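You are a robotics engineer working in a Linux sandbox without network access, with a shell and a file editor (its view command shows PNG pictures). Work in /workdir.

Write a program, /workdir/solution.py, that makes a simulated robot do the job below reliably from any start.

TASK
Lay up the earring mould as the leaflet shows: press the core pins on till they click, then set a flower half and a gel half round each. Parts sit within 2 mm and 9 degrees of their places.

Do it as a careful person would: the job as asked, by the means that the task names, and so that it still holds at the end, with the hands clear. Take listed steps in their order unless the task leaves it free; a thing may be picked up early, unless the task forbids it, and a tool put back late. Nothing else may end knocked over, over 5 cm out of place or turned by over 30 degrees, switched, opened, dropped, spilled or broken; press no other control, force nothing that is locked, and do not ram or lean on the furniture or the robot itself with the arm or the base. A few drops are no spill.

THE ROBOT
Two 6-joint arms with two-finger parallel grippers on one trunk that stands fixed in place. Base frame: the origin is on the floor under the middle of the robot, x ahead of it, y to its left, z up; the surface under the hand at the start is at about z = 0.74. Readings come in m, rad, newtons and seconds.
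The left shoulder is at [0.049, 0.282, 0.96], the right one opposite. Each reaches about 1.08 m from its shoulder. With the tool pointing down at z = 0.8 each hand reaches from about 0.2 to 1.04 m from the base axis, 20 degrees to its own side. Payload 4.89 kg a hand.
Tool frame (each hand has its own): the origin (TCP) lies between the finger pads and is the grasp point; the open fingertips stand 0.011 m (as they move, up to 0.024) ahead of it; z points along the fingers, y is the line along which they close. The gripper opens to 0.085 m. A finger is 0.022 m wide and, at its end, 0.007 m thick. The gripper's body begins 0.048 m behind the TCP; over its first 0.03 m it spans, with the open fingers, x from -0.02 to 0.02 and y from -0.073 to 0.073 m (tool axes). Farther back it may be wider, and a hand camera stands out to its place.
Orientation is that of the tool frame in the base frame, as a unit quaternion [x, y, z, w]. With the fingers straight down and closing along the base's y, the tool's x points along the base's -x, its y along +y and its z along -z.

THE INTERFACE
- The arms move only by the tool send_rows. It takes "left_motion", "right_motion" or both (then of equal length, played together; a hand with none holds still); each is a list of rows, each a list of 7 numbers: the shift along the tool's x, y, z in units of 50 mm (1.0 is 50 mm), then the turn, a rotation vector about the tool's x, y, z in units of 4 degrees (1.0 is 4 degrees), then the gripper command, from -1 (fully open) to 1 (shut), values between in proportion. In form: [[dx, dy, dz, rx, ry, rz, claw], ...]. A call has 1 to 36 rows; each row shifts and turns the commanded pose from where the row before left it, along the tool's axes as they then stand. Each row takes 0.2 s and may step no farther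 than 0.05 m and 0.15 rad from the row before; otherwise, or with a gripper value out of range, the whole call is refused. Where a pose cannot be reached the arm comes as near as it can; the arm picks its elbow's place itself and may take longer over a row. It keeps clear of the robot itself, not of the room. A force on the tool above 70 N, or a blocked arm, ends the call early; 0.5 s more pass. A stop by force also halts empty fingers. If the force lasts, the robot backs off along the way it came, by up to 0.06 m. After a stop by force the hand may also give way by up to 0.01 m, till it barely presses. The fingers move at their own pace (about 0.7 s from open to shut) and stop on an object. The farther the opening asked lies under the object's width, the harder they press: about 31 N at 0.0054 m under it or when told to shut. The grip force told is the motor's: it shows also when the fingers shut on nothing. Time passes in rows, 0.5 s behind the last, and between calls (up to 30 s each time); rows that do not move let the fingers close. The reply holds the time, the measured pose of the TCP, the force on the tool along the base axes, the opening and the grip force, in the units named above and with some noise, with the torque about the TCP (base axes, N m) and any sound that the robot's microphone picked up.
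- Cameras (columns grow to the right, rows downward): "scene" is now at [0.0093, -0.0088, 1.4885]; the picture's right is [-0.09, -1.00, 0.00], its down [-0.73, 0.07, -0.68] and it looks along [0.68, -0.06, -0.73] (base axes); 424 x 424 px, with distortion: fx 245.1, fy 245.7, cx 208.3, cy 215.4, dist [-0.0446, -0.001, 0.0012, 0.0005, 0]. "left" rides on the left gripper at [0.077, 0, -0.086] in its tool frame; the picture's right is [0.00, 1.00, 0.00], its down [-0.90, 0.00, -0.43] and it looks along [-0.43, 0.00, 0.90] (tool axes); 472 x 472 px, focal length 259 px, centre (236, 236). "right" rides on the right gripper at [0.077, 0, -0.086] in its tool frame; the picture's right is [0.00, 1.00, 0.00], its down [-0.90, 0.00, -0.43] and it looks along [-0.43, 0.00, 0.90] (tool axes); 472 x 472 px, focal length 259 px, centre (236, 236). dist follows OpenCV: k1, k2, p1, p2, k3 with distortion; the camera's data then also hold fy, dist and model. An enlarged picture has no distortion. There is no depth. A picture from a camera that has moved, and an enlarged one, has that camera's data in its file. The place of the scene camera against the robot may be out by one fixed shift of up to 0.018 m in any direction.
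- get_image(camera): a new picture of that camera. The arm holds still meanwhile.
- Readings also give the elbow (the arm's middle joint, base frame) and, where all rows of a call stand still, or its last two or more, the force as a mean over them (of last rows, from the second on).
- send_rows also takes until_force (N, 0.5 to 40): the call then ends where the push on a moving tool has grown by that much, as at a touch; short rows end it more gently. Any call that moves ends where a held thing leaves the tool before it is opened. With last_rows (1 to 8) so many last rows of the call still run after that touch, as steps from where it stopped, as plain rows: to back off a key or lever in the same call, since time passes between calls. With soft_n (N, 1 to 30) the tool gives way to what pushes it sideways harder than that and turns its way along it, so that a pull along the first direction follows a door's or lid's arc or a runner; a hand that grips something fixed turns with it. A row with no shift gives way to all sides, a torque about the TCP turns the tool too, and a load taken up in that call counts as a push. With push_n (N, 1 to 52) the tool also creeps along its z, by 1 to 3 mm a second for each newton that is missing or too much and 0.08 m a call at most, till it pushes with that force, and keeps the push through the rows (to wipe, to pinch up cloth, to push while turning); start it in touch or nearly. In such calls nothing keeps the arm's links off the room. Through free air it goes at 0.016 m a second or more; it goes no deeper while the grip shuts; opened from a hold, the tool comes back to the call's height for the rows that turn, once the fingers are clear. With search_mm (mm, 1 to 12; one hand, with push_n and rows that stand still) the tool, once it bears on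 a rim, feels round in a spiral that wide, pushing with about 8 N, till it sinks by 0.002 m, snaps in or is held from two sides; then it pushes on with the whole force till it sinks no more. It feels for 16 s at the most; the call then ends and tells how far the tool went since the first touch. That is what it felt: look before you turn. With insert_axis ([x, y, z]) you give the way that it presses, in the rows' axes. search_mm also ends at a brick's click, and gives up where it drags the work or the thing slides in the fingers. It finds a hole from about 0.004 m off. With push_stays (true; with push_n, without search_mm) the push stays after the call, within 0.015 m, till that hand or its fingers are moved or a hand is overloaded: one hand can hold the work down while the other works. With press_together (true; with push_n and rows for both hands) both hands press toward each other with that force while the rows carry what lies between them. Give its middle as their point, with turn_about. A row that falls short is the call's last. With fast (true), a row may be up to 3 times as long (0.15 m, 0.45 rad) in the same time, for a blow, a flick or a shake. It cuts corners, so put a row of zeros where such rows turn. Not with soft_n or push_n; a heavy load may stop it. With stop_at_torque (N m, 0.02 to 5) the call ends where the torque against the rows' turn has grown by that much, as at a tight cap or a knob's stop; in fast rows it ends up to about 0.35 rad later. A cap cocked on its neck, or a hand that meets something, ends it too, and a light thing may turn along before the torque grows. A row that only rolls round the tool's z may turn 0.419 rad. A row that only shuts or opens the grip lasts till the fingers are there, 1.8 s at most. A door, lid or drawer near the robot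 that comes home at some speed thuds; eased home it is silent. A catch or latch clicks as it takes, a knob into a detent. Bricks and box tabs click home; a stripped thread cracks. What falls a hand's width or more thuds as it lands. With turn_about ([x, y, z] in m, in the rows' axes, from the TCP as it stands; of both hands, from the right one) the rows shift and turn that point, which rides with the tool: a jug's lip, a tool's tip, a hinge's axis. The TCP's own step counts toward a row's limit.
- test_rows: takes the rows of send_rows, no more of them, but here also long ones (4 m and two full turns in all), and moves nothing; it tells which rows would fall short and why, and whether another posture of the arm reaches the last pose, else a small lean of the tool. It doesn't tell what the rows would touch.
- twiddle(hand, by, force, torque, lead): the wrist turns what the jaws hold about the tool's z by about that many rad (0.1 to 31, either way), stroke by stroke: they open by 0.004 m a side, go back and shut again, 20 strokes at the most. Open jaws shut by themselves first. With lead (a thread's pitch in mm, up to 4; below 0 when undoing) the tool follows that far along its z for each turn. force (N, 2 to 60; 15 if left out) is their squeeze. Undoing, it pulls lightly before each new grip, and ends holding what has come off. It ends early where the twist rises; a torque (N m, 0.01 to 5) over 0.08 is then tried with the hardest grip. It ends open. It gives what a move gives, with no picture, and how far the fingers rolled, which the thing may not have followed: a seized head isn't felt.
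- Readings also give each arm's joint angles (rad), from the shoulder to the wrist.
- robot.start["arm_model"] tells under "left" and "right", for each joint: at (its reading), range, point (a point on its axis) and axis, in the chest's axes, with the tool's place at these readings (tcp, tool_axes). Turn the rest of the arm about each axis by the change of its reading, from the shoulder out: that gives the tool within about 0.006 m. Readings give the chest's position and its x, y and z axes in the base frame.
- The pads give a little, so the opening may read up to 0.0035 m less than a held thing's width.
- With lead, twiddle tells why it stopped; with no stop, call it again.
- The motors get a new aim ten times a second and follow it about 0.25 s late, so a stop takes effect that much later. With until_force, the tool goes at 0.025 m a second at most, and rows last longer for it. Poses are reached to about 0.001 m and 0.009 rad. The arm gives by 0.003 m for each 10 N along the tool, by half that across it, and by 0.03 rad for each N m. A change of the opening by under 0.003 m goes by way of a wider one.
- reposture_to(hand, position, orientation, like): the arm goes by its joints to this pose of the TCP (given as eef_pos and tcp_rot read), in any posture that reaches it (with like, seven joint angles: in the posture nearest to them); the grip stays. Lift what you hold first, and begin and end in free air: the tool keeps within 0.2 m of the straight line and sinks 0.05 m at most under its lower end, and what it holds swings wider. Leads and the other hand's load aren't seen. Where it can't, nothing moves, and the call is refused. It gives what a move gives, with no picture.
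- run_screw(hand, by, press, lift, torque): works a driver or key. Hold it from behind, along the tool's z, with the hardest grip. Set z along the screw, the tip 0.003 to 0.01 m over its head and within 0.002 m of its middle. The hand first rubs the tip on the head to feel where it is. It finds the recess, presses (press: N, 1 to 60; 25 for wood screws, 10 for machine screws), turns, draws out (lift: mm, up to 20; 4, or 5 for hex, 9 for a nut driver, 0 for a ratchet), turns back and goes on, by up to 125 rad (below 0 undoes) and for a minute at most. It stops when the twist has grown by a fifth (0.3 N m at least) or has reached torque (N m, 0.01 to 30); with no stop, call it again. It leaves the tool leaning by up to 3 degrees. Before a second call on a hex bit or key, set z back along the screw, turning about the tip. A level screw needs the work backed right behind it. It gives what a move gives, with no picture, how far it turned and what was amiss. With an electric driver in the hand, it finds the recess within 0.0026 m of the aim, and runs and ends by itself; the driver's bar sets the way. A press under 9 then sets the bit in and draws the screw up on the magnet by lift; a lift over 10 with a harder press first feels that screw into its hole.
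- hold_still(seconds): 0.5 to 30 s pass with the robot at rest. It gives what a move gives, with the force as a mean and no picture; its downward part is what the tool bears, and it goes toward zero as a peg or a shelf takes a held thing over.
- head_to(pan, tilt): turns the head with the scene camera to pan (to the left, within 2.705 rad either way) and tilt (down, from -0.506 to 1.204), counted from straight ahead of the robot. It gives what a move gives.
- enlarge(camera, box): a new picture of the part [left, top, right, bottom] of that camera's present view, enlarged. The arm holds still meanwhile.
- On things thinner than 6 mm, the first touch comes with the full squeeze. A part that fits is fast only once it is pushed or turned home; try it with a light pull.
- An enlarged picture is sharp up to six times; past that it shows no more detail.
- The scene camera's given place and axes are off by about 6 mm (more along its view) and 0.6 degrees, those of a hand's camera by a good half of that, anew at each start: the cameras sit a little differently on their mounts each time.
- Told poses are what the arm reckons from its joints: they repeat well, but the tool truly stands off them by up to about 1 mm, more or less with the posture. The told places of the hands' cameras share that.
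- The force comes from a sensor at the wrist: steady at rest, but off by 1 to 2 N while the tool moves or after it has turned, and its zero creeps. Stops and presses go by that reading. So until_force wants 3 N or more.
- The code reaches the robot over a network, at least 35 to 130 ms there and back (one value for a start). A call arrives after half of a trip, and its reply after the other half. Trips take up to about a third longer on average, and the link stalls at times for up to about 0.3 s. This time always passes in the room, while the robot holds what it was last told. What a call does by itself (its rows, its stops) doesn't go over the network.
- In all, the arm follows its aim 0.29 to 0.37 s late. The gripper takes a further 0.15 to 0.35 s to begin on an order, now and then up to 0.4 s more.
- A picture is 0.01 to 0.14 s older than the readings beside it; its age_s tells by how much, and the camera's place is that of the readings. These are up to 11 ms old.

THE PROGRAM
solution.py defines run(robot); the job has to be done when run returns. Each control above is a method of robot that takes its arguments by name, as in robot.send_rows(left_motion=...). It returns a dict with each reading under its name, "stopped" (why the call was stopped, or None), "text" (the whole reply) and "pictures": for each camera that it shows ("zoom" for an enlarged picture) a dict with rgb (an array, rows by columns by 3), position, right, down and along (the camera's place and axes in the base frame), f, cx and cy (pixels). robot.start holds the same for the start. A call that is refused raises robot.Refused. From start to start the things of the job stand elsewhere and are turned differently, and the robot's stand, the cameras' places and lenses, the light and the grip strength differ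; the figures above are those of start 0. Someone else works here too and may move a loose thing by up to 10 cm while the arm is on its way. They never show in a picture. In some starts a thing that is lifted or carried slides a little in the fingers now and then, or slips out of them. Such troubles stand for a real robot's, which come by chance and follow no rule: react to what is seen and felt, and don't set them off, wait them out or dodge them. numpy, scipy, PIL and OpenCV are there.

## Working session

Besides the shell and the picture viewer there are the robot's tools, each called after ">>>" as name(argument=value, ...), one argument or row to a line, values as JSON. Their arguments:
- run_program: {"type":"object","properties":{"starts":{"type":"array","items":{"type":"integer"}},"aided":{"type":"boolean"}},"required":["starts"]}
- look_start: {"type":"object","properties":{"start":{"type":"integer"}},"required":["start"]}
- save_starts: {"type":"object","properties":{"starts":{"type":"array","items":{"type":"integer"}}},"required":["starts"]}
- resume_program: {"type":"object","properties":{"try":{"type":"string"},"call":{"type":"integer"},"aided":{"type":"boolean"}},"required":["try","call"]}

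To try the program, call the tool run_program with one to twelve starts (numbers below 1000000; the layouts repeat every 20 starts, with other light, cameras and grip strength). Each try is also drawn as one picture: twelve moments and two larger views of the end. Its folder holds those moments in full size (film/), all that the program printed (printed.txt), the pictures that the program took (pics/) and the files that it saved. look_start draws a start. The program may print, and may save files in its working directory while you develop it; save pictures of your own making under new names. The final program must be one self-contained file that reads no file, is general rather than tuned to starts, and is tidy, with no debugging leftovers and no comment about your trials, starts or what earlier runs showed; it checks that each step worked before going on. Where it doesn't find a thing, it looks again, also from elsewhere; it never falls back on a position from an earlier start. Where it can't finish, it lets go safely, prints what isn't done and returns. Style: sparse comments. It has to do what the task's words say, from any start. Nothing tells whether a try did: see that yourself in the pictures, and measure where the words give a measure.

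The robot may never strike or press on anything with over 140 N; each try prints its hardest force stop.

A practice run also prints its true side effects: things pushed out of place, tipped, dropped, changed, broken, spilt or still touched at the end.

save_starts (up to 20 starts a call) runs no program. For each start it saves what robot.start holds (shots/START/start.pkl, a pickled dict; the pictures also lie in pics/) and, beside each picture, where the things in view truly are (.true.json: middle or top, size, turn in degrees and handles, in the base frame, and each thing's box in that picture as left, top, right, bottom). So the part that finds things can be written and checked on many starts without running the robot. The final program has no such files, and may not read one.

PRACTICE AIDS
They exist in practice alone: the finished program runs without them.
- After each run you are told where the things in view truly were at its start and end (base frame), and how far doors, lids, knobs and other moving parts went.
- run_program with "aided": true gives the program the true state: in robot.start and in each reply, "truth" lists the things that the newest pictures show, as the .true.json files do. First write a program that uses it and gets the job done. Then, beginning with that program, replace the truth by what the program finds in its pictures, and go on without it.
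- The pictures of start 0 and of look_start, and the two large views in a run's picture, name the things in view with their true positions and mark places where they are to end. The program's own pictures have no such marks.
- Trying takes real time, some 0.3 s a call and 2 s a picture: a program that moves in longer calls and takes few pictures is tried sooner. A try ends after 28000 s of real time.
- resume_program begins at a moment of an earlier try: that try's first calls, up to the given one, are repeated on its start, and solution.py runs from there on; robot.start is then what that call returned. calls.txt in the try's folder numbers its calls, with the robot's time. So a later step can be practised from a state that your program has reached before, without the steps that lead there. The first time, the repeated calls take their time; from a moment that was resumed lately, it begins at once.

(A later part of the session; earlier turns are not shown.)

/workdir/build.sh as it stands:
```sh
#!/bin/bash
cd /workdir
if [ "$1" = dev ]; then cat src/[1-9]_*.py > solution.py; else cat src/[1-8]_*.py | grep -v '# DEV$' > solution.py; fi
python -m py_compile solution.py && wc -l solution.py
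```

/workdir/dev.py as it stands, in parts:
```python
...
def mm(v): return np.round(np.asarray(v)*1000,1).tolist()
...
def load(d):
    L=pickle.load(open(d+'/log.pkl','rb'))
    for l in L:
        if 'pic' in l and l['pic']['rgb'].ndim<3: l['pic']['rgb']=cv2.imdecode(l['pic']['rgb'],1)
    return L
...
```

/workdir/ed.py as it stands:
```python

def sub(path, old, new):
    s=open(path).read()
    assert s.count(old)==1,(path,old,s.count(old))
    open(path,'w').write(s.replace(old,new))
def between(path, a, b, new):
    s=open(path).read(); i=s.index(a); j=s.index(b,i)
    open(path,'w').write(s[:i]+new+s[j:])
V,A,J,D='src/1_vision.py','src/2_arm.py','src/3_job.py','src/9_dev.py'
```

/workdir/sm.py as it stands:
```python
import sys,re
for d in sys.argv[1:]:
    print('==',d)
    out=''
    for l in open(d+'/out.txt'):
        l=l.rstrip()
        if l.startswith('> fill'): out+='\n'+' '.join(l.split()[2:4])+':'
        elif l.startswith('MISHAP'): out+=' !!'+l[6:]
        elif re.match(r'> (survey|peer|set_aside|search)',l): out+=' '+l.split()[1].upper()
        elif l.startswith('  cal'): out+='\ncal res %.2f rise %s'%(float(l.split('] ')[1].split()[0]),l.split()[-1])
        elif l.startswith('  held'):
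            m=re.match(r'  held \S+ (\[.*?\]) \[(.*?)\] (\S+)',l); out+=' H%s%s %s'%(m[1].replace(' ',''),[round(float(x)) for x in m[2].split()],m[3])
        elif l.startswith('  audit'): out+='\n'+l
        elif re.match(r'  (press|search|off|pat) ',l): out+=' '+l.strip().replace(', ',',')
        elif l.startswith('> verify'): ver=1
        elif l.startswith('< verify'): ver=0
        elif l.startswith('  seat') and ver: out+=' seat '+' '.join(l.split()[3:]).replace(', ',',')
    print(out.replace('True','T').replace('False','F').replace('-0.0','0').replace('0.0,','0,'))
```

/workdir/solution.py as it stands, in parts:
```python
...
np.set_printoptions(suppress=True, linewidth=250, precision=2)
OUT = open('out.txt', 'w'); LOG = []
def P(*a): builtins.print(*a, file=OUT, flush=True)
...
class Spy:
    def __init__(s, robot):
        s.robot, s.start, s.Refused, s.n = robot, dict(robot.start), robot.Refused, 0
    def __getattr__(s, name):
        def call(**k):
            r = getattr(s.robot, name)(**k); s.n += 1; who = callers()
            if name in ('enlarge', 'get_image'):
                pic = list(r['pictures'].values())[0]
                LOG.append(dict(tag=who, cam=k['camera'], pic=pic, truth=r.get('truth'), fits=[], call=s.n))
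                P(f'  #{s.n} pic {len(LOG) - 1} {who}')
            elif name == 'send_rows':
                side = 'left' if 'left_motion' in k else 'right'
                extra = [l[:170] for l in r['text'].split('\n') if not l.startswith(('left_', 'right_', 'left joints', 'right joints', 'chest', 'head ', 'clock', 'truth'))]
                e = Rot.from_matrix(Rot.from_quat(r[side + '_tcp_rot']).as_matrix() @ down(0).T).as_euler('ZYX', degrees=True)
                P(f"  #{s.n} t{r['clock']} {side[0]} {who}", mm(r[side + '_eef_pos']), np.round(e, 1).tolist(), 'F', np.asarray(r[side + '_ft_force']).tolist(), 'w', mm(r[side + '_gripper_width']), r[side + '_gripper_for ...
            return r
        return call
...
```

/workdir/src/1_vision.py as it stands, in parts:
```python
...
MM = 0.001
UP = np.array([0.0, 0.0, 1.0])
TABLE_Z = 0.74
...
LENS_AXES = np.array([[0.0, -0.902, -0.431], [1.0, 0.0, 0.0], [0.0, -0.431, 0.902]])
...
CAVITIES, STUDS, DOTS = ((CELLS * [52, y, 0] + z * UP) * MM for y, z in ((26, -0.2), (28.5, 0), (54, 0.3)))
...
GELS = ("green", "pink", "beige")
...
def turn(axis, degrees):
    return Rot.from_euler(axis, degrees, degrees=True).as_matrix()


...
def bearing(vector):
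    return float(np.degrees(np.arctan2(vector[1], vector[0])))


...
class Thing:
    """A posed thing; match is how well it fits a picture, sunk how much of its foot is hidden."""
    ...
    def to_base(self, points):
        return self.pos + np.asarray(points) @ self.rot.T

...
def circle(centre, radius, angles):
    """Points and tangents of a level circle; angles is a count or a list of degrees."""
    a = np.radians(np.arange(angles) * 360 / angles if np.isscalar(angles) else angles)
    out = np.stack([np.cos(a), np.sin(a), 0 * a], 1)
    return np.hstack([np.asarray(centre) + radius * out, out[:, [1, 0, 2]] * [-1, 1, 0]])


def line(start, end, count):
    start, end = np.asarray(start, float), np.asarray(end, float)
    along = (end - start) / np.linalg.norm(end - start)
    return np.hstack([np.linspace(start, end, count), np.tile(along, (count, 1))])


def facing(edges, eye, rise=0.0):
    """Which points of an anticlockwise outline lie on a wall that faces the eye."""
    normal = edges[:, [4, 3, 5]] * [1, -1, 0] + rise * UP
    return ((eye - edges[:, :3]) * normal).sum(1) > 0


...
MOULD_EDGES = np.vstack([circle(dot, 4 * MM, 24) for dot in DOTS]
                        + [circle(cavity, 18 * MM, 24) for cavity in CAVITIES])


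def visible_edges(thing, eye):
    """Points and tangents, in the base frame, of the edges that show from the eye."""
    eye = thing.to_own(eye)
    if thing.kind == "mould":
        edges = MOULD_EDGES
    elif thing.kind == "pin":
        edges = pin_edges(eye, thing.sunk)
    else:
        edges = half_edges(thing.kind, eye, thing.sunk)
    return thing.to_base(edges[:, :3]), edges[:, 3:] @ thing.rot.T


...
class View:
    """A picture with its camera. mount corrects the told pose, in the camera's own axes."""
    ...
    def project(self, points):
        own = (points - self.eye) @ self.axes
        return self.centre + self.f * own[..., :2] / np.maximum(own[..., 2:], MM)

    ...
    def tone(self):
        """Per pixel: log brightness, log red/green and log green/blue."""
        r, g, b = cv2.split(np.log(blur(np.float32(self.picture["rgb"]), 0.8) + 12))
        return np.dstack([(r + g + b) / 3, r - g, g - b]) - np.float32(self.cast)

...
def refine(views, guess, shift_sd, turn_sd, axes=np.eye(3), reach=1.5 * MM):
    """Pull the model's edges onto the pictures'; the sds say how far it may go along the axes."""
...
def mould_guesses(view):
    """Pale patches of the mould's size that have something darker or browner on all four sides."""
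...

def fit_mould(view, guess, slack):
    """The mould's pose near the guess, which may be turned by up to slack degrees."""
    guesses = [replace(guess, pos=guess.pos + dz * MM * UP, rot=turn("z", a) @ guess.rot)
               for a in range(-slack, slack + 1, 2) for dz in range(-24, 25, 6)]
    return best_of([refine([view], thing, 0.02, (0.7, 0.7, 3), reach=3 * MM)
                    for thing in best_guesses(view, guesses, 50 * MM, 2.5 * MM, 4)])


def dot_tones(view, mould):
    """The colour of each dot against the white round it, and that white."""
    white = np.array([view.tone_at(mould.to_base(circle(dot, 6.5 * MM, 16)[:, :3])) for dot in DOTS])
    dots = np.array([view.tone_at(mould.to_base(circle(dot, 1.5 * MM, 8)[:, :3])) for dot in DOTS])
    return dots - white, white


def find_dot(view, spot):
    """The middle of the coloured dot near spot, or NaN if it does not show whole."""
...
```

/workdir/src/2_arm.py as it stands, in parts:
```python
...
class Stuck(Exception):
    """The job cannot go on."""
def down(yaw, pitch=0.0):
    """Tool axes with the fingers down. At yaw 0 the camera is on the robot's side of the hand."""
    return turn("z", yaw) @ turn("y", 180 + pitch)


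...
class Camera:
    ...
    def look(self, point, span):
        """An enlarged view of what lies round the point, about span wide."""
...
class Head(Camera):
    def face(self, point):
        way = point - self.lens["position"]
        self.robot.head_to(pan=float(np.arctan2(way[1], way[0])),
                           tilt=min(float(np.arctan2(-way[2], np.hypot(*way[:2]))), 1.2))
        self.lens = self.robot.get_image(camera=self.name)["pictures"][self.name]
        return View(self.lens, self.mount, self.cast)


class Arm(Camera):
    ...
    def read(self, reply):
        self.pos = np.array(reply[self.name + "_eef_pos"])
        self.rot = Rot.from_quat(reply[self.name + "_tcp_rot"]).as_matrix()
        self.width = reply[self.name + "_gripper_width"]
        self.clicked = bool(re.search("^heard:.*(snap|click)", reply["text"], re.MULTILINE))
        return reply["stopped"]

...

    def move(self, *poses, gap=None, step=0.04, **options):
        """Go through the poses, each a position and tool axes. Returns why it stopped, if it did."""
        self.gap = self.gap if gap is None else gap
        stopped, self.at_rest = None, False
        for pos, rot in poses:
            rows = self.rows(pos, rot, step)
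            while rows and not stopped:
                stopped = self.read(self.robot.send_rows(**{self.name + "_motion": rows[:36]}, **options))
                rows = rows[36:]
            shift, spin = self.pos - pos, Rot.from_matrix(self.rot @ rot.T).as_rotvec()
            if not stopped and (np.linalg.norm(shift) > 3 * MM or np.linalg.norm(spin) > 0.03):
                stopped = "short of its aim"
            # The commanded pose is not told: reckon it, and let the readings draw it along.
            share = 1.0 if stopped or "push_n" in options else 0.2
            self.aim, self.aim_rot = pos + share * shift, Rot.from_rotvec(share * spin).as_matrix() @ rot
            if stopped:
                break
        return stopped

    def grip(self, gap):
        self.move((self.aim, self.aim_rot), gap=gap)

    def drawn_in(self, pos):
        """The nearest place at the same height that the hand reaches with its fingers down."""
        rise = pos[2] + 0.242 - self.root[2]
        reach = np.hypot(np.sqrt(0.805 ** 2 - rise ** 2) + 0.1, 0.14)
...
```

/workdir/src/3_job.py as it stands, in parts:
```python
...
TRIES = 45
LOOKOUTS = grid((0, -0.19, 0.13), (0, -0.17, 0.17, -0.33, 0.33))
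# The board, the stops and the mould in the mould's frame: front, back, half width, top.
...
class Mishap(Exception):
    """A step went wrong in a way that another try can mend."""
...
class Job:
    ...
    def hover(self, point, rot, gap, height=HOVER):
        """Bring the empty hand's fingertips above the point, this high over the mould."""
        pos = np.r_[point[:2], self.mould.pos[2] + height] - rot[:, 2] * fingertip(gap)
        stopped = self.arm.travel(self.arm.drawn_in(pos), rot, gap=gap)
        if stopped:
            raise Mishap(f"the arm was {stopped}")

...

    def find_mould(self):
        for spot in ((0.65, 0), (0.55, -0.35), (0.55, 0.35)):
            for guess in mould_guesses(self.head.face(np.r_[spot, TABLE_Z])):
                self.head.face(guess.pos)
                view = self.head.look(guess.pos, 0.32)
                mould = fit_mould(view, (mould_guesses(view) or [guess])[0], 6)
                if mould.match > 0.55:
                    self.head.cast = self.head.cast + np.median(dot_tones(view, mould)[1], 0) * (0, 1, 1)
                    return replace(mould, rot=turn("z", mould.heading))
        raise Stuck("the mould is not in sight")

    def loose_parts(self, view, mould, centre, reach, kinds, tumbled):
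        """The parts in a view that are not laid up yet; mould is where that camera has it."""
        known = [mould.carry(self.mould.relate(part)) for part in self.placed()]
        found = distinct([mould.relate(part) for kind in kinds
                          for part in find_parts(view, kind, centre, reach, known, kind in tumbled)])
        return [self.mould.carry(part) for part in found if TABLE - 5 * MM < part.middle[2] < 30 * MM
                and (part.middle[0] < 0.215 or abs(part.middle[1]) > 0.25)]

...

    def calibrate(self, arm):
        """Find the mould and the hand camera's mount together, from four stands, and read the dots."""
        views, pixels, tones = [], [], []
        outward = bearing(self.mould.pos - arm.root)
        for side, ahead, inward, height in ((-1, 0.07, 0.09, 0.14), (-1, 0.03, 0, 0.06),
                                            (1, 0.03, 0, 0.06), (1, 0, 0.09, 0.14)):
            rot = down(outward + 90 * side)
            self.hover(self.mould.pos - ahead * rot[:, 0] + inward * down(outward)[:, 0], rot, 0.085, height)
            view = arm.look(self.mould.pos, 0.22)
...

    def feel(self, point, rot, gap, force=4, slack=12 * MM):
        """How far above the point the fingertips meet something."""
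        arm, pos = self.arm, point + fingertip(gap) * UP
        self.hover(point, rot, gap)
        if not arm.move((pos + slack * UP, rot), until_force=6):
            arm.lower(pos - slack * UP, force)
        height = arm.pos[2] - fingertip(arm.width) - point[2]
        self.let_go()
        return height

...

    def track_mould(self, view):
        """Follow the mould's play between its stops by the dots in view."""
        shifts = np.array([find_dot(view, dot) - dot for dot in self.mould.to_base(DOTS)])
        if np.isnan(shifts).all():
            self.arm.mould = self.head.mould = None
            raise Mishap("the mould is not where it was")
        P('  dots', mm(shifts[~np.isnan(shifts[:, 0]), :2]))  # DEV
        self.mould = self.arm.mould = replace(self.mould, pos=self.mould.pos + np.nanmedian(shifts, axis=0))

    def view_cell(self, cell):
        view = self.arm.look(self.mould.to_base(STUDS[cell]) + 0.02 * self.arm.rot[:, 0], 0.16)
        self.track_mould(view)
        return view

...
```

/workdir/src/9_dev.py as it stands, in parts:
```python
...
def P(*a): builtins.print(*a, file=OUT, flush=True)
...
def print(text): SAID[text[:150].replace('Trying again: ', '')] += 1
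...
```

View /workdir/m.png

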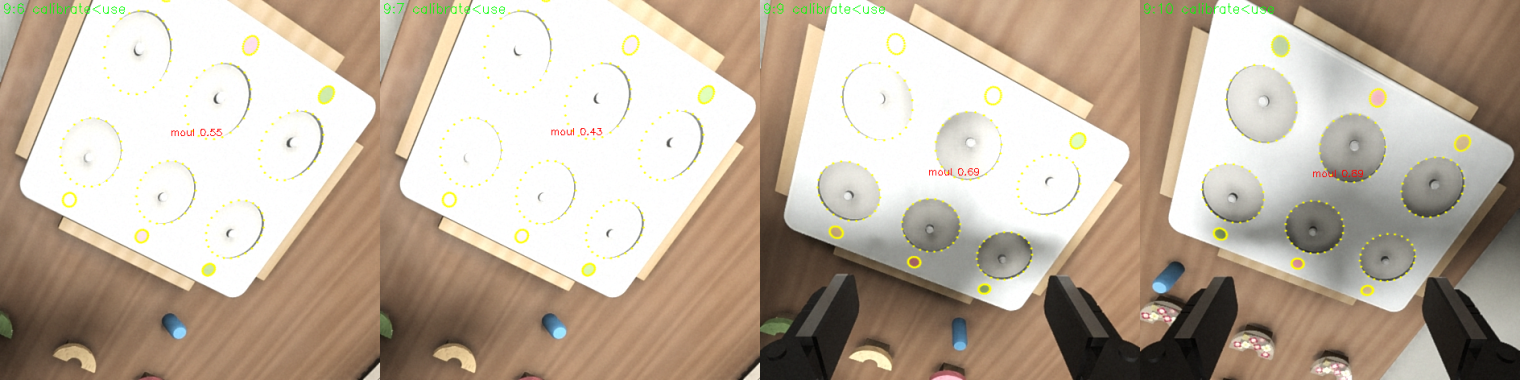

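```bash
cd /workdir && python - <<'E'
exec(open('ed.py').read())
between(A,'    def move(','    def grip(','''    def move(self, *poses, gap=None, step=0.04, **options):
        """Go through the poses, each a position and tool axes. Returns why it stopped, if it did."""
        self.gap = self.gap if gap is None else gap
        stopped, self.at_rest = None, False
        for pos, rot in poses:
            rows, way = self.rows(pos, rot, step), pos - self.aim
            while rows and not stopped:
                stopped = self.read(self.robot.send_rows(**{self.name + "_motion": rows[:36]}, **options))
                rows = rows[36:]
            length = np.linalg.norm(way) + 1e-9
            on_line = not stopped or "on the row's line" in stopped
            if stopped and on_line:
                pos = pos + way * ((self.pos - pos) @ way) / length ** 2
            shift, spin = self.pos - pos, Rot.from_matrix(self.rot @ rot.T).as_rotvec()
            astray = np.linalg.norm(shift) > 3 * MM + 0.015 * length or np.linalg.norm(spin) > 0.03
            stopped = stopped or ("short of its aim" if astray else None)
            # The commanded pose is not told: reckon it, and let the readings draw it along.
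            share = 0.2 if on_line and not astray and "push_n" not in options else 1.0
            self.aim = pos + max(share, length / (length + 0.12)) * shift
            self.aim_rot = Rot.from_rotvec(share * spin).as_matrix() @ rot
            if stopped:
                break
        return stopped

''')
between(J,'    def find_mould(','    def loose_parts(','''    def find_mould(self):
        sightings = []
        for spot in ((0.65, 0), (0.55, -0.35), (0.55, 0.35)):
            for guess in mould_guesses(self.head.face(np.r_[spot, TABLE_Z])):
                if all(mould.match < 0.5 for mould, _ in sightings):
                    self.head.face(guess.pos)
                    view = self.head.look(guess.pos, 0.32)
                    sightings.append((fit_mould(view, (mould_guesses(view) or [guess])[0], 6), view))
            if any(mould.match > 0.33 for mould, _ in sightings):
                mould, view = max(sightings, key=lambda sighting: sighting[0].match)
                if view is not sightings[-1][1]:
                    self.head.face(mould.pos)
                self.head.cast = self.head.cast + np.median(dot_tones(view, mould)[:, 1], 0) * (0, 1, 1)
                return replace(mould, rot=turn("z", mould.heading))
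        raise Stuck("the mould is not in sight")

''')
between(J,'    def calibrate(','    def feel(','''    def lose_mould(self):
        self.head.mould = None
        raise Mishap("the mould is not where it was seen")

    def calibrate(self, arm):
        """Find the mould and the hand camera's mount together, from four stands, and read the dots."""
        sightings, outward = [], bearing(self.mould.pos - arm.root)
        for side, ahead, inward, height in STANDS:
            rot = down(outward + 90 * side)
            self.hover(self.mould.pos - ahead * rot[:, 0] + inward * down(outward)[:, 0], rot, 0.085, height)
            view = arm.look(self.mould.pos, 0.22)
            fit = fit_mould(view, self.mould, 2)
            if fit.match > 0.33:
                self.mould = replace(fit, rot=turn("z", fit.heading))
                sightings.append((view, fit))
        if len(sightings) < 3:
            self.lose_mould()
        mount, self.mould = fit_mount(sightings, arm.mount)
        # Pictures leave open how far the camera is behind the fingertips; a touch settles it.
        rise = self.feel(self.mould.to_base((-0.026, 0, 0)), rot, 11 * MM, slack=22 * MM)
        P('  cal', mm(mount), 0, mm(self.mould.pos), 'rise', mm(rise))  # DEV
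        if abs(rise) > 20 * MM:
            self.lose_mould()
        arm.mount = mount - np.r_[rise * LENS_AXES[2], 0, 0, 0]
        arm.mould = replace(self.mould, pos=self.mould.pos + rise * UP)
        # Glare bleaches the dots, so each is read where it shows darkest.
        tones = zip(*(dot_tones(*sighting) for sighting in sightings))
        dots, white = zip(*(min(readings, key=lambda tone: tone[1, 0]) for readings in tones))
        arm.cast = arm.cast + np.median(white, axis=0) * (0, 1, 1)
        self.colours = self.colours or min(
            permutations(GELS * 2), key=lambda kinds: sum(map(hue_gap, dots, kinds)))

''')
sub(J,'''LOOKOUTS = ''','''# Stands for looking at the mould: side, lead of the camera, shift towards the shoulder, height.
STANDS = ((-1, 0.07, 0.09, 0.14), (-1, 0.03, 0, 0.06), (1, 0.03, 0, 0.06), (1, 0, 0.09, 0.14))
LOOKOUTS = ''')
between(J,'    def track_mould(','    def view_cell(','''    def track_mould(self, view):
        """Follow the mould's play between its stops by the dots in view."""
        shifts = np.array([find_dot(view, dot) - dot for dot in self.mould.to_base(DOTS)])
        P('  dots', mm(shifts[~np.isnan(shifts[:, 0]), :2]))  # DEV
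        if not np.isnan(shifts).all():
            self.mould = self.arm.mould = replace(self.mould, pos=self.mould.pos + np.nanmedian(shifts, 0))
        elif refine([view], self.mould, (MM, MM, 0), 0).match < 0.25:
            self.lose_mould()

''')
sub(V,'''    return dots - white, white
''','''    return np.stack([dots - white, white], axis=1)
''')
sub(V,'''"""The colour of each dot against the white round it, and that white."""''','''"""Per dot: its colour against the white round it, and that white."""''')
sub(V,'''                        + [circle(cavity, 18 * MM, 24) for cavity in CAVITIES])
''','''                        + [circle(cavity, 18 * MM, 24) for cavity in CAVITIES])
MOULD_RIM = np.vstack([line(side * MM * np.array(start), side * MM * np.array(end), 25) for side in (1, -1)
                       for start, end in (((83.5, -55, -1), (83.5, 55, -1)), ((75, 63.5, -1), (-75, 63.5, -1)))])
''')
sub(V,'''        edges = MOULD_EDGES
''','''        edges = np.vstack([MOULD_EDGES, MOULD_RIM[~facing(MOULD_RIM, eye)]])
''')
open(V,'a').write('''

def fit_mount(sightings, mount):
    """The hand camera's mount and the level mould that agree best with views and their fits."""
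    views, fits = zip(*sightings)
    fitted = np.array([view.project(fit.to_base(DOTS)) for view, fit in sightings])
    found = np.array([[view.project(find_dot(view, dot)) for dot in fit.to_base(DOTS)] for view, fit in sightings])
    x, y, z = np.mean([fit.pos for fit in fits], axis=0)

    def mould(values):
        return Thing("mould", np.r_[values[6:8], z], turn("z", np.degrees(values[8])))

    def misfit(values):
        pixels = np.array([View(view.picture, values, 0).project(mould(values).to_base(DOTS)) for view in views])
        errors = np.where(np.isnan(found), 0.15 * (pixels - fitted), pixels - found)
        return np.r_[errors.ravel(), 20 * (values[:6] - mount)]

    start = np.r_[mount, x, y, np.radians(fits[0].heading)]
    values = least_squares(misfit, start, loss="soft_l1", f_scale=0.5, x_scale=MM).x
    return values[:6], mould(values)
''')
E
./build.sh dev; cat > t13.py <<'E'
exec(open('dev.py').read())
for d in sys.argv[1:]:
    L=load(d); o=[];S=[]
    for l in L:
        for name,a in l.get('args',[]):
            if name=='fit_mould' and len(o)<7:
                v=view(l); f=fit_mould(v,Thing(*a[0]),a[1]); g=fits(l)[0]; o.append(f"{g.match:.2f}>{f.match:.2f}({np.linalg.norm(f.pos-g.pos)*1000:.1f})")
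                if l['cam']=='right': S.append((v,f))
    cells=[(view(l),Thing('mould',*l['mould'])) for l in L if l['tag'].startswith('view_cell')]
    m=[refine([v],M,(MM,MM,0),0).match for v,M in cells] or [0]; w=[refine([v],replace(M,pos=M.pos+(.008,.006,0)),(MM,MM,0),0).match for v,M in cells] or [0]
    n=[sum(not np.isnan(find_dot(v,x)[0]) for x in M.to_base(DOTS)) for v,M in cells] or [0]
    S=S[2:6] if d.endswith('t9') else S[:4]
    tones = zip(*(dot_tones(*s) for s in S)); dots, white = zip(*(min(r, key=lambda tone: tone[1, 0]) for r in tones))
    print(d[-2:],*o[:5],'| cell %.2f wrong %.2f dots %d'%(min(m),max(w),min(n)),mm(fit_mount(S,np.zeros(6))[1].pos),[round(bearing(x[1:])) for x in dots])
E
python t13.py runs/017_*
```

```text
1325 solution.py
10 0.83>0.84(0.1) 0.92>0.89(0.3) 0.91>0.91(0.3) 0.93>0.92(0.4) 0.92>0.90(0.6) | cell 0.37 wrong 0.17 dots 2 [559.6, -225.9, 758.4] [62, 58, -10, -10, 109, 109]
11 0.80>0.81(0.1) 0.86>0.83(0.5) 0.81>0.82(0.4) 0.92>0.89(0.4) 0.88>0.87(0.6) | cell 0.35 wrong 0.15 dots 2 [710.0, -75.1, 767.7] [0, 63, -10, -10, 110, 110]
12 0.81>0.82(0.1) 0.87>0.87(0.6) 0.89>0.89(0.3) 0.91>0.89(0.4) 0.89>0.87(0.6) | cell 0.38 wrong 0.18 dots 2 [610.0, -124.8, 758.8] [60, 56, -12, -10, 112, 111]
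13 0.83>0.84(0.2) 0.91>0.90(0.6) 0.92>0.91(0.3) 0.93>0.90(0.4) 0.91>0.89(0.6) | cell 0.36 wrong 0.15 dots 1 [660.6, -174.2, 761.5] [58, 57, -11, -10, 110, 110]
14 0.80>0.82(1.6) 0.91>0.87(0.4) 0.91>0.90(0.3) 0.92>0.90(0.3) 0.90>0.89(0.5) | cell 0.00 wrong 0.00 dots 0 [610.5, -75.3, 765.9] [61, 59, -9, -9, 110, 109]
t4 0.84>0.84(0.2) 0.87>0.87(0.5) 0.88>0.88(0.3) 0.90>0.87(0.3) 0.87>0.85(0.5) | cell 0.35 wrong 0.18 dots 2 [560.7, -174.5, 764.6] [59, 56, -11, -9, 113, 112]
t6 0.78>0.80(0.2) 0.88>0.86(0.6) 0.86>0.86(0.3) 0.90>0.89(0.4) 0.88>0.87(0.5) | cell 0.34 wrong 0.18 dots 2 [610.7, -126.2, 760.1] [61, 60, -10, -9, 109, 110]
t7 0.81>0.82(0.4) 0.84>0.83(0.3) 0.85>0.85(0.3) 0.89>0.86(0.3) 0.83>0.83(0.5) | cell 0.31 wrong 0.13 dots 1 [659.2, -224.6, 767.7] [62, 55, -10, -9, 110, 110]
t8 0.83>0.84(0.2) 0.82>0.82(0.5) 0.85>0.86(0.3) 0.86>0.85(0.4) 0.84>0.83(0.6) | cell 0.34 wrong 0.14 dots 1 [560.3, -173.8, 766.7] [60, 59, -10, -10, 110, 110]
t9 0.68>0.71(0.5) 0.55>0.58(0.9) 0.43>0.49(1.1) 0.55>0.59(0.9) 0.69>0.73(0.5) | cell 0.32 wrong 0.18 dots 2 [560.5, -175.2, 757.4] [0, 57, -11, -9, 111, 110]
```

```bash
cd /workdir && python - <<'E'
exec(open('ed.py').read())
sub(J,'so each is read where it shows darkest','so each is read where its colour is strongest')
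sub(J,'min(readings, key=lambda tone: tone[1, 0])','max(readings, key=lambda tone: np.hypot(*tone[0, 1:]))')
sub(V,'(((83.5, -55, -1), (83.5, 55, -1)), ((75, 63.5, -1), (-75, 63.5, -1)))','(((84, -55, -1), (84, 55, -1)), ((75, 64, -1), (-75, 64, -1)))')
sub('t13.py','min(r, key=lambda tone: tone[1, 0])','max(r, key=lambda tone: np.hypot(*tone[0, 1:]))')
# dev-only drop test
sub(D,'''        def call(**k):
''','''        def call(**k):
            if DROP and name == 'send_rows':
                f, chain = sys._getframe(1), []
                while f: chain.append(f.f_code.co_name); f = f.f_back
                key = [x for x in k if 'motion' in x][0]; rows = k[key]
                if 'aim_at' in chain and len(rows) > 3 and s.drops < 8 and RNG.random() < DROP:
                    i = RNG.integers(0, len(rows)) if RNG.random() < 0.6 else len(rows) - RNG.integers(1, 4); s.drops += 1
                    r = s.robot.send_rows(**{key: [r_[:6] + [r_[6] if j < i else r_[6] - 0.45] for j, r_ in enumerate(rows)]}); s.n += 1
                    P('MISHAP (dropped by test)', r['stopped'])
                    r2 = s.robot.send_rows(**{key: [[0] * 6 + [rows[0][6]]]}); s.n += 1
                    return dict(r2, stopped=r['stopped'])
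''')
sub(D,'''robot.Refused, 0
''','''robot.Refused, 0
        global RNG; s.drops = 0; RNG = np.random.default_rng(int(robot.start['pictures']['scene']['rgb'].sum()))
''')
sub(D,"OUT = open(","DROP = 0.0\nOUT = open(")
sub('build.sh','cat src/[1-9]_*.py > solution.py','cat src/[1-9]_*.py | sed "s/^DROP = 0.0/DROP = ${2:-0.0}/" > solution.py')
sub('sm.py',"'\\ncal res %.2f rise %s'%(float(l.split('] ')[1].split()[0]),l.split()[-1])","' CAL '+l.split()[-1]")
E
python t13.py runs/017_start{9,11,4}; ./build.sh dev 0.4
```

```text
t9 0.68>0.72(1.7) 0.55>0.62(0.1) 0.43>0.52(0.1) 0.55>0.62(0.1) 0.69>0.74(0.2) | cell 0.34 wrong 0.18 dots 2 [560.6, -175.2, 756.7] [59, 57, -11, -9, 110, 110]
11 0.80>0.82(2.2) 0.86>0.85(0.3) 0.81>0.83(0.2) 0.92>0.90(0.1) 0.88>0.89(0.1) | cell 0.35 wrong 0.16 dots 2 [710.0, -75.1, 767.1] [60, 63, -10, -10, 110, 110]
t4 0.84>0.85(2.1) 0.87>0.88(0.3) 0.88>0.88(0.3) 0.90>0.88(0.2) 0.87>0.88(0.1) | cell 0.36 wrong 0.18 dots 2 [560.7, -174.5, 764.0] [59, 56, -11, -9, 113, 112]
1337 solution.py
```

>>> run_program(
  starts=[2,9,14,15,16,17,18,19],
  aided=true,
)

```text
start 2: the program ran to its end; ended at 350 s after 262 calls; force stops 0; side effects: none; picture: runs/018_start2/film.png
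truly, at the start (base frame, m): flower half middle [0.545, 0.03, 0.763], turned -90.0 degrees; beige gel half middle [0.613, -0.322, 0.763], turned -90.0 degrees; flower half middle [0.545, -0.04, 0.763], turned -90.0 degrees; beige gel half middle [0.613, -0.392, 0.763], turned -90.0 degrees; flower half middle [0.613, 0.03, 0.763], turned -90.0 degrees; pink gel half middle [0.681, -0.322, 0.763], turned -90.0 degrees; flower half middle [0.613, -0.04, 0.763], turned -90.0 degrees; pink gel half middle [0.681, -0.392, 0.763], turned -90.0 degrees; flower half middle [0.681, 0.03, 0.763], turned -90.0 degrees; green gel half middle [0.545, -0.322, 0.763], turned -90.0 degrees; flower half middle [0.681, -0.04, 0.763], turned -90.0 degrees; green gel half middle [0.545, -0.392, 0.763], turned -90.0 degrees; core pin middle [0.7, 0.213, 0.751], turned -67.0 degrees; core pin middle [0.734, -0.39, 0.763], turned -137.0 degrees; core pin middle [0.652, 0.191, 0.751], turned -91.0 degrees; core pin middle [0.515, -0.469, 0.763], turned 15.0 degrees
truly, at the end (base frame, m): flower half middle [0.545, 0.03, 0.763], turned -90.0 degrees; flower half middle [0.545, -0.04, 0.763], turned -90.0 degrees; beige gel half middle [0.613, -0.392, 0.763], turned -90.0 degrees; flower half middle [0.613, 0.03, 0.763], turned -90.0 degrees; flower half middle [0.613, -0.04, 0.763], turned -90.0 degrees; pink gel half middle [0.681, -0.392, 0.763], turned -90.0 degrees; flower half middle [0.681, 0.03, 0.763], turned -90.0 degrees; green gel half middle [0.545, -0.322, 0.763], turned -90.0 degrees; flower half middle [0.681, -0.04, 0.763], turned -90.0 degrees; green gel half middle [0.545, -0.392, 0.763], turned -90.0 degrees; core pin middle [0.661, -0.147, 0.771], turned -157.0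 degrees; core pin middle [0.609, -0.147, 0.771], turned 179.0 degrees; core pin middle [0.33, -0.236, 0.746], turned 98.0 degrees; core pin middle [0.557, -0.147, 0.771], turned -141.0 degrees; core pin middle [0.557, -0.204, 0.771], turned -167.0 degrees; earring mould middle [0.609, -0.175, 0.758], turned -90.0 degrees
{'the pin part slipped out of the fingers.': 1, 'the arm was short of its aim.': 39, 'Stopped: too many tries went wrong. Not done, by cavity: pin 4, pin 6, flower 1, flower 2, flower 3, flower 4, flower 5, flower 6, gel 1, gel 2, gel 3': 1}

start 9: the program ran to its end; ended at 1319 s after 773 calls; force stops 0; side effects: none; picture: runs/018_start9/film.png
truly, at the start (base frame, m): flower half middle [0.495, 0.03, 0.763], turned -90.0 degrees; beige gel half middle [0.563, -0.322, 0.763], turned -90.0 degrees; beige gel half middle [0.563, -0.392, 0.763], turned -90.0 degrees; flower half middle [0.563, 0.03, 0.763], turned -90.0 degrees; pink gel half middle [0.631, -0.322, 0.763], turned -90.0 degrees; flower half middle [0.563, -0.04, 0.763], turned -90.0 degrees; pink gel half middle [0.631, -0.392, 0.763], turned -90.0 degrees; flower half middle [0.631, 0.03, 0.763], turned -90.0 degrees; green gel half middle [0.495, -0.322, 0.763], turned -90.0 degrees; flower half middle [0.631, -0.04, 0.763], turned -90.0 degrees; core pin middle [0.635, -0.075, 0.763], turned 13.0 degrees; core pin middle [0.678, -0.008, 0.763], turned -56.0 degrees; core pin middle [0.614, -0.273, 0.763], turned 78.0 degrees; core pin middle [0.659, 0.099, 0.763], turned 124.0 degrees; core pin middle [0.726, -0.428, 0.763], turned -102.0 degrees; green t-shirt middle [0.609, 0.341, 0.775], its own corners (two of the hem, then the upper outer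 ends) [[0.529, 0.346, 0.742], [0.606, 0.365, 0.742], [0.626, 0.242, 0.741], [0.549, 0.413, 0.743]], the middle of its top edge [0.702, 0.289, 0.742], 18% lying open
truly, at the end (base frame, m): flower half middle [0.507, -0.194, 0.762], turned 89.0 degrees; beige gel half middle [0.563, -0.322, 0.763], turned -90.0 degrees; flower half middle [0.507, -0.157, 0.762], turned -90.0 degrees; beige gel half middle [0.563, -0.392, 0.763], turned -90.0 degrees; flower half middle [0.559, -0.157, 0.762], turned -90.0 degrees; pink gel half middle [0.631, -0.322, 0.763], turned -90.0 degrees; flower half middle [0.56, -0.194, 0.762], turned 90.0 degrees; pink gel half middle [0.631, -0.392, 0.763], turned -90.0 degrees; flower half middle [0.616, -0.122, 0.766], turned 86.0 degrees; green gel half middle [0.495, -0.322, 0.763], turned -90.0 degrees; flower half middle [0.611, -0.157, 0.762], turned -90.0 degrees; green gel half middle [0.495, -0.392, 0.763], turned -90.0 degrees; core pin middle [0.508, -0.147, 0.771], turned 13.0 degrees; core pin middle [0.508, -0.204, 0.771], turned 150.0 degrees; core pin middle [0.56, -0.147, 0.771], turned -56.0 degrees; core pin middle [0.56, -0.204, 0.771], turned 4.0 degrees
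{'the pin part slipped out of the fingers.': 3, 'the flower part slipped out of the fingers.': 6, 'the flower part is not where it was.': 3, 'the fingers did not close on the flower part.': 1, 'the fingers met something on the way down.': 3, 'Stopped: no loose flower part is to be found. Not done, by cavity: flower 6, gel 1, gel 2, gel 3, gel 4, gel 5, gel 6.': 1}

start 14: the program ran to its end; ended at 1304 s after 780 calls; force stops 0; side effects: none; picture: runs/018_start14/film.png
truly, at the start (base frame, m): flower half middle [0.545, 0.13, 0.763], turned -90.0 degrees; beige gel half middle [0.613, -0.222, 0.763], turned -90.0 degrees; flower half middle [0.545, 0.06, 0.763], turned -90.0 degrees; beige gel half middle [0.613, -0.292, 0.763], turned -90.0 degrees; flower half middle [0.613, 0.13, 0.763], turned -90.0 degrees; pink gel half middle [0.681, -0.222, 0.763], turned -90.0 degrees; flower half middle [0.613, 0.06, 0.763], turned -90.0 degrees; pink gel half middle [0.681, -0.292, 0.763], turned -90.0 degrees; flower half middle [0.681, 0.13, 0.763], turned -90.0 degrees; green gel half middle [0.545, -0.222, 0.763], turned -90.0 degrees; flower half middle [0.681, 0.06, 0.763], turned -90.0 degrees; green gel half middle [0.545, -0.292, 0.763], turned -90.0 degrees; core pin middle [0.499, 0.256, 0.763], turned 150.0 degrees; core pin middle [0.647, -0.319, 0.763], turned 29.0 degrees; core pin middle [0.502, 0.094, 0.763], turned 123.0 degrees; core pin middle [0.721, -0.149, 0.763], turned -153.0 degrees
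truly, at the end (base frame, m): flower half middle [0.558, -0.056, 0.762], turned -91.0 degrees; beige gel half middle [0.613, -0.222, 0.763], turned -90.0 degrees; flower half middle [0.558, -0.093, 0.762], turned 90.0 degrees; beige gel half middle [0.613, -0.292, 0.763], turned -90.0 degrees; flower half middle [0.598, -0.023, 0.766], turned 72.0 degrees; pink gel half middle [0.681, -0.222, 0.763], turned -90.0 degrees; flower half middle [0.61, -0.093, 0.762], turned 89.0 degrees; pink gel half middle [0.681, -0.292, 0.763], turned -90.0 degrees; flower half middle [0.662, -0.056, 0.762], turned -90.0 degrees; green gel half middle [0.545, -0.222, 0.763], turned -90.0 degrees; flower half middle [0.61, -0.057, 0.762], turned -90.0 degrees; green gel half middle [0.545, -0.292, 0.763], turned -90.0 degrees; core pin middle [0.61, -0.046, 0.771], turned 144.0 degrees; core pin middle [0.662, -0.046, 0.771], turned 123.0 degrees; core pin middle [0.61, -0.103, 0.771], turned -150.0 degrees; core pin middle [0.558, -0.046, 0.771], turned 53.0 degrees
{'the pin part slipped out of the fingers.': 5, 'the flower part slipped out of the fingers.': 3, 'the flower part is not where it was.': 2, 'the fingers met something on the way down.': 4, 'Stopped: no loose flower part is to be found. Not done, by cavity: flower 6, gel 1, gel 2, gel 3, gel 4, gel 5, gel 6.': 1}

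start 15: the program ran to its end; ended at 1333 s after 862 calls; force stops 0; side effects: none; picture: runs/018_start15/film.png
truly, at the start (base frame, m): flower half middle [0.545, 0.08, 0.763], turned -90.0 degrees; beige gel half middle [0.613, -0.272, 0.763], turned -90.0 degrees; flower half middle [0.545, 0.01, 0.763], turned -90.0 degrees; beige gel half middle [0.613, -0.342, 0.763], turned -90.0 degrees; flower half middle [0.613, 0.08, 0.763], turned -90.0 degrees; pink gel half middle [0.681, -0.272, 0.763], turned -90.0 degrees; flower half middle [0.613, 0.01, 0.763], turned -90.0 degrees; pink gel half middle [0.681, -0.342, 0.763], turned -90.0 degrees; flower half middle [0.681, 0.08, 0.763], turned -90.0 degrees; green gel half middle [0.545, -0.272, 0.763], turned -90.0 degrees; flower half middle [0.681, 0.01, 0.763], turned -90.0 degrees; green gel half middle [0.545, -0.342, 0.763], turned -90.0 degrees; core pin middle [0.465, -0.096, 0.751], turned 9.0 degrees; core pin middle [0.685, -0.24, 0.763], turned 3.0 degrees; core pin middle [0.587, 0.232, 0.751], turned 146.0 degrees; core pin middle [0.769, -0.179, 0.763], turned -3.0 degrees
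truly, at the end (base frame, m): flower half middle [0.558, -0.106, 0.762], turned -90.0 degrees; beige gel half middle [0.559, -0.161, 0.762], turned 90.0 degrees; flower half middle [0.559, -0.143, 0.762], turned 91.0 degrees; flower half middle [0.663, -0.143, 0.762], turned 90.0 degrees; pink gel half middle [0.636, -0.213, 0.759], turned 164.0 degrees; flower half middle [0.611, -0.143, 0.762], turned 89.0 degrees; pink gel half middle [0.61, -0.161, 0.762], turned 88.0 degrees; flower half middle [0.663, -0.106, 0.762], turned -90.0 degrees; green gel half middle [0.663, -0.088, 0.762], turned -91.0 degrees; flower half middle [0.61, -0.107, 0.762], turned -90.0 degrees; green gel half middle [0.663, -0.161, 0.762], turned 90.0 degrees; core pin middle [0.559, -0.153, 0.771], turned 9.0 degrees; core pin middle [0.611, -0.096, 0.771], turned 3.0 degrees; core pin middle [0.559, -0.096, 0.771], turned 86.0 degrees; core pin middle [0.611, -0.153, 0.771], turned -4.0 degrees; core pin middle [0.663, -0.096, 0.771], turned 112.0 degrees
{'the pin part slipped out of the fingers.': 1, 'the flower part slipped out of the fingers.': 3, 'the flower part is not where it was.': 1, 'the green part slipped out of the fingers.': 1, 'the pink part slipped out of the fingers.': 2, 'the pink part is not where it was.': 7, 'the beige part slipped out of the fingers.': 1, 'the beige part is not where it was.': 1, 'Stopped: no loose pink part is to be found. Not done, by cavity: gel 3.': 1}

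start 16: the program ran to its end; ended at 1074 s after 692 calls; force stops 0; side effects: none; picture: runs/018_start16/film.png
truly, at the start (base frame, m): flower half middle [0.595, 0.08, 0.763], turned -90.0 degrees; beige gel half middle [0.663, -0.272, 0.763], turned -90.0 degrees; flower half middle [0.595, 0.01, 0.763], turned -90.0 degrees; beige gel half middle [0.663, -0.342, 0.763], turned -90.0 degrees; flower half middle [0.663, 0.08, 0.763], turned -90.0 degrees; pink gel half middle [0.731, -0.272, 0.763], turned -90.0 degrees; flower half middle [0.663, 0.01, 0.763], turned -90.0 degrees; pink gel half middle [0.731, -0.342, 0.763], turned -90.0 degrees; flower half middle [0.731, 0.08, 0.763], turned -90.0 degrees; green gel half middle [0.595, -0.272, 0.763], turned -90.0 degrees; flower half middle [0.731, 0.01, 0.763], turned -90.0 degrees; green gel half middle [0.595, -0.342, 0.763], turned -90.0 degrees; core pin middle [0.674, 0.181, 0.763], turned 78.0 degrees; core pin middle [0.777, -0.382, 0.763], turned -113.0 degrees; core pin middle [0.807, -0.06, 0.763], turned -144.0 degrees; core pin middle [0.538, -0.446, 0.751], turned -93.0 degrees
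truly, at the end (base frame, m): flower half middle [0.609, -0.107, 0.762], turned -90.0 degrees; beige gel half middle [0.608, -0.089, 0.762], turned -90.0 degrees; flower half middle [0.609, -0.144, 0.762], turned 90.0 degrees; beige gel half middle [0.608, -0.161, 0.762], turned 90.0 degrees; flower half middle [0.661, -0.107, 0.762], turned -90.0 degrees; pink gel half middle [0.661, -0.089, 0.762], turned -90.0 degrees; flower half middle [0.66, -0.143, 0.762], turned 90.0 degrees; pink gel half middle [0.661, -0.161, 0.762], turned 90.0 degrees; flower half middle [0.713, -0.107, 0.762], turned -90.0 degrees; green gel half middle [0.713, -0.09, 0.762], turned -91.0 degrees; flower half middle [0.713, -0.144, 0.762], turned 88.0 degrees; green gel half middle [0.712, -0.162, 0.762], turned 88.0 degrees; core pin middle [0.661, -0.097, 0.771], turned 80.0 degrees; core pin middle [0.712, -0.154, 0.771], turned -117.0 degrees; core pin middle [0.713, -0.097, 0.771], turned -144.0 degrees; core pin middle [0.608, -0.154, 0.771], turned -99.0 degrees
{'the pin part slipped out of the fingers.': 5, 'the pin part is not where it was.': 2, 'the flower part slipped out of the fingers.': 3, 'the flower part is not where it was.': 2, 'The mould is laid up.': 1}

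start 17: the program ran to its end; ended at 1522 s after 837 calls; force stops 0; side effects: none; picture: runs/018_start17/film.png
truly, at the start (base frame, m): flower half middle [0.645, 0.03, 0.763], turned -90.0 degrees; beige gel half middle [0.713, -0.322, 0.763], turned -90.0 degrees; flower half middle [0.645, -0.04, 0.763], turned -90.0 degrees; beige gel half middle [0.713, -0.392, 0.763], turned -90.0 degrees; flower half middle [0.713, 0.03, 0.763], turned -90.0 degrees; pink gel half middle [0.781, -0.322, 0.763], turned -90.0 degrees; flower half middle [0.713, -0.04, 0.763], turned -90.0 degrees; flower half middle [0.781, 0.03, 0.763], turned -90.0 degrees; green gel half middle [0.645, -0.322, 0.763], turned -90.0 degrees; flower half middle [0.781, -0.04, 0.763], turned -90.0 degrees; green gel half middle [0.645, -0.392, 0.763], turned -90.0 degrees; core pin middle [0.729, 0.094, 0.763], turned -45.0 degrees; core pin middle [0.834, -0.085, 0.763], turned -83.0 degrees; core pin middle [0.778, -0.557, 0.751], turned -135.0 degrees; core pin middle [0.617, 0.0, 0.763], turned 54.0 degrees; core pin middle [0.744, -0.452, 0.763], turned 100.0 degrees
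truly, at the end (base frame, m): flower half middle [0.657, -0.194, 0.762], turned 91.0 degrees; beige gel half middle [0.713, -0.322, 0.763], turned -90.0 degrees; flower half middle [0.699, -0.076, 0.755], turned 84.0 degrees; beige gel half middle [0.713, -0.392, 0.763], turned -90.0 degrees; flower half middle [0.709, -0.158, 0.762], turned -91.0 degrees; pink gel half middle [0.781, -0.322, 0.763], turned -90.0 degrees; flower half middle [0.71, -0.194, 0.762], turned 89.0 degrees; pink gel half middle [0.781, -0.392, 0.763], turned -90.0 degrees; flower half middle [0.657, -0.157, 0.762], turned -90.0 degrees; green gel half middle [0.645, -0.322, 0.763], turned -90.0 degrees; flower half middle [0.761, -0.157, 0.762], turned -90.0 degrees; green gel half middle [0.645, -0.392, 0.763], turned -90.0 degrees; core pin middle [0.709, -0.147, 0.771], turned -45.0 degrees; core pin middle [0.657, -0.204, 0.771], turned -40.0 degrees; core pin middle [0.761, -0.147, 0.771], turned -82.0 degrees; core pin middle [0.657, -0.147, 0.771], turned 56.0 degrees
{'the pin part slipped out of the fingers.': 4, 'the pin part is not where it was.': 1, 'the flower part slipped out of the fingers.': 4, 'the flower part is not where it was.': 2, 'Stopped: no loose flower part is to be found. Not done, by cavity: flower 6, gel 1, gel 2, gel 3, gel 4, gel 5, gel 6.': 1}

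start 18: the program ran to its end; ended at 965 s after 673 calls; force stops 0; side effects: none; picture: runs/018_start18/film.png
truly, at the start (base frame, m): flower half middle [0.495, -0.02, 0.763], turned -90.0 degrees; beige gel half middle [0.563, -0.372, 0.763], turned -90.0 degrees; flower half middle [0.495, -0.09, 0.763], turned -90.0 degrees; beige gel half middle [0.563, -0.442, 0.763], turned -90.0 degrees; flower half middle [0.563, -0.02, 0.763], turned -90.0 degrees; pink gel half middle [0.631, -0.372, 0.763], turned -90.0 degrees; flower half middle [0.563, -0.09, 0.763], turned -90.0 degrees; pink gel half middle [0.631, -0.442, 0.763], turned -90.0 degrees; flower half middle [0.631, -0.02, 0.763], turned -90.0 degrees; green gel half middle [0.495, -0.372, 0.763], turned -90.0 degrees; flower half middle [0.631, -0.09, 0.763], turned -90.0 degrees; green gel half middle [0.495, -0.442, 0.763], turned -90.0 degrees; core pin middle [0.553, 0.142, 0.751], turned -86.0 degrees; core pin middle [0.657, -0.327, 0.763], turned -59.0 degrees; core pin middle [0.606, 0.119, 0.763], turned -84.0 degrees; core pin middle [0.425, -0.362, 0.751], turned -121.0 degrees
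truly, at the end (base frame, m): flower half middle [0.508, -0.207, 0.762], turned -90.0 degrees; beige gel half middle [0.508, -0.189, 0.762], turned -90.0 degrees; flower half middle [0.508, -0.244, 0.762], turned 91.0 degrees; beige gel half middle [0.508, -0.262, 0.762], turned 90.0 degrees; flower half middle [0.56, -0.207, 0.762], turned -90.0 degrees; pink gel half middle [0.56, -0.189, 0.762], turned -91.0 degrees; flower half middle [0.56, -0.244, 0.762], turned 90.0 degrees; pink gel half middle [0.56, -0.262, 0.762], turned 90.0 degrees; flower half middle [0.612, -0.207, 0.762], turned -90.0 degrees; green gel half middle [0.612, -0.189, 0.762], turned -89.0 degrees; flower half middle [0.612, -0.243, 0.762], turned 90.0 degrees; green gel half middle [0.612, -0.261, 0.762], turned 90.0 degrees; core pin middle [0.56, -0.197, 0.771], turned -162.0 degrees; core pin middle [0.612, -0.254, 0.771], turned -55.0 degrees; core pin middle [0.508, -0.197, 0.771], turned 8.0 degrees; core pin middle [0.56, -0.254, 0.771], turned -126.0 degrees
{'the pin part slipped out of the fingers.': 6, 'the pin part is not where it was.': 1, 'the flower part slipped out of the fingers.': 2, 'The mould is laid up.': 1}

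start 19: the program ran to its end; ended at 1138 s after 780 calls; force stops 0; side effects: none; picture: runs/018_start19/film.png
truly, at the start (base frame, m): flower half middle [0.495, 0.08, 0.763], turned -90.0 degrees; beige gel half middle [0.563, -0.272, 0.763], turned -90.0 degrees; flower half middle [0.495, 0.01, 0.763], turned -90.0 degrees; beige gel half middle [0.563, -0.342, 0.763], turned -90.0 degrees; flower half middle [0.563, 0.08, 0.763], turned -90.0 degrees; pink gel half middle [0.631, -0.272, 0.763], turned -90.0 degrees; flower half middle [0.563, 0.01, 0.763], turned -90.0 degrees; pink gel half middle [0.631, -0.342, 0.763], turned -90.0 degrees; flower half middle [0.631, 0.08, 0.763], turned -90.0 degrees; green gel half middle [0.495, -0.272, 0.763], turned -90.0 degrees; flower half middle [0.631, 0.01, 0.763], turned -90.0 degrees; green gel half middle [0.495, -0.342, 0.763], turned -90.0 degrees; core pin middle [0.421, -0.088, 0.751], turned 130.0 degrees; core pin middle [0.691, -0.221, 0.763], turned 149.0 degrees; core pin middle [0.685, 0.012, 0.763], turned 120.0 degrees; core pin middle [0.537, -0.443, 0.763], turned 119.0 degrees
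truly, at the end (base frame, m): flower half middle [0.509, -0.107, 0.762], turned -90.0 degrees; beige gel half middle [0.509, -0.089, 0.762], turned -90.0 degrees; flower half middle [0.508, -0.144, 0.762], turned 90.0 degrees; beige gel half middle [0.509, -0.162, 0.762], turned 92.0 degrees; flower half middle [0.56, -0.107, 0.762], turned -91.0 degrees; pink gel half middle [0.561, -0.09, 0.762], turned -92.0 degrees; flower half middle [0.561, -0.144, 0.762], turned 89.0 degrees; pink gel half middle [0.561, -0.162, 0.762], turned 90.0 degrees; flower half middle [0.612, -0.107, 0.762], turned -92.0 degrees; green gel half middle [0.613, -0.089, 0.762], turned -91.0 degrees; flower half middle [0.613, -0.144, 0.762], turned 89.0 degrees; green gel half middle [0.613, -0.162, 0.762], turned 91.0 degrees; core pin middle [0.509, -0.154, 0.771], turned 118.0 degrees; core pin middle [0.613, -0.154, 0.771], turned 149.0 degrees; core pin middle [0.509, -0.097, 0.771], turned -79.0 degrees; core pin middle [0.561, -0.154, 0.771], turned 119.0 degrees
{'the pin part slipped out of the fingers.': 5, 'the pin part is not where it was.': 1, 'the flower part slipped out of the fingers.': 1, 'the green part slipped out of the fingers.': 2, 'the green part is not where it was.': 1, 'The mould is laid up.': 1}
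```

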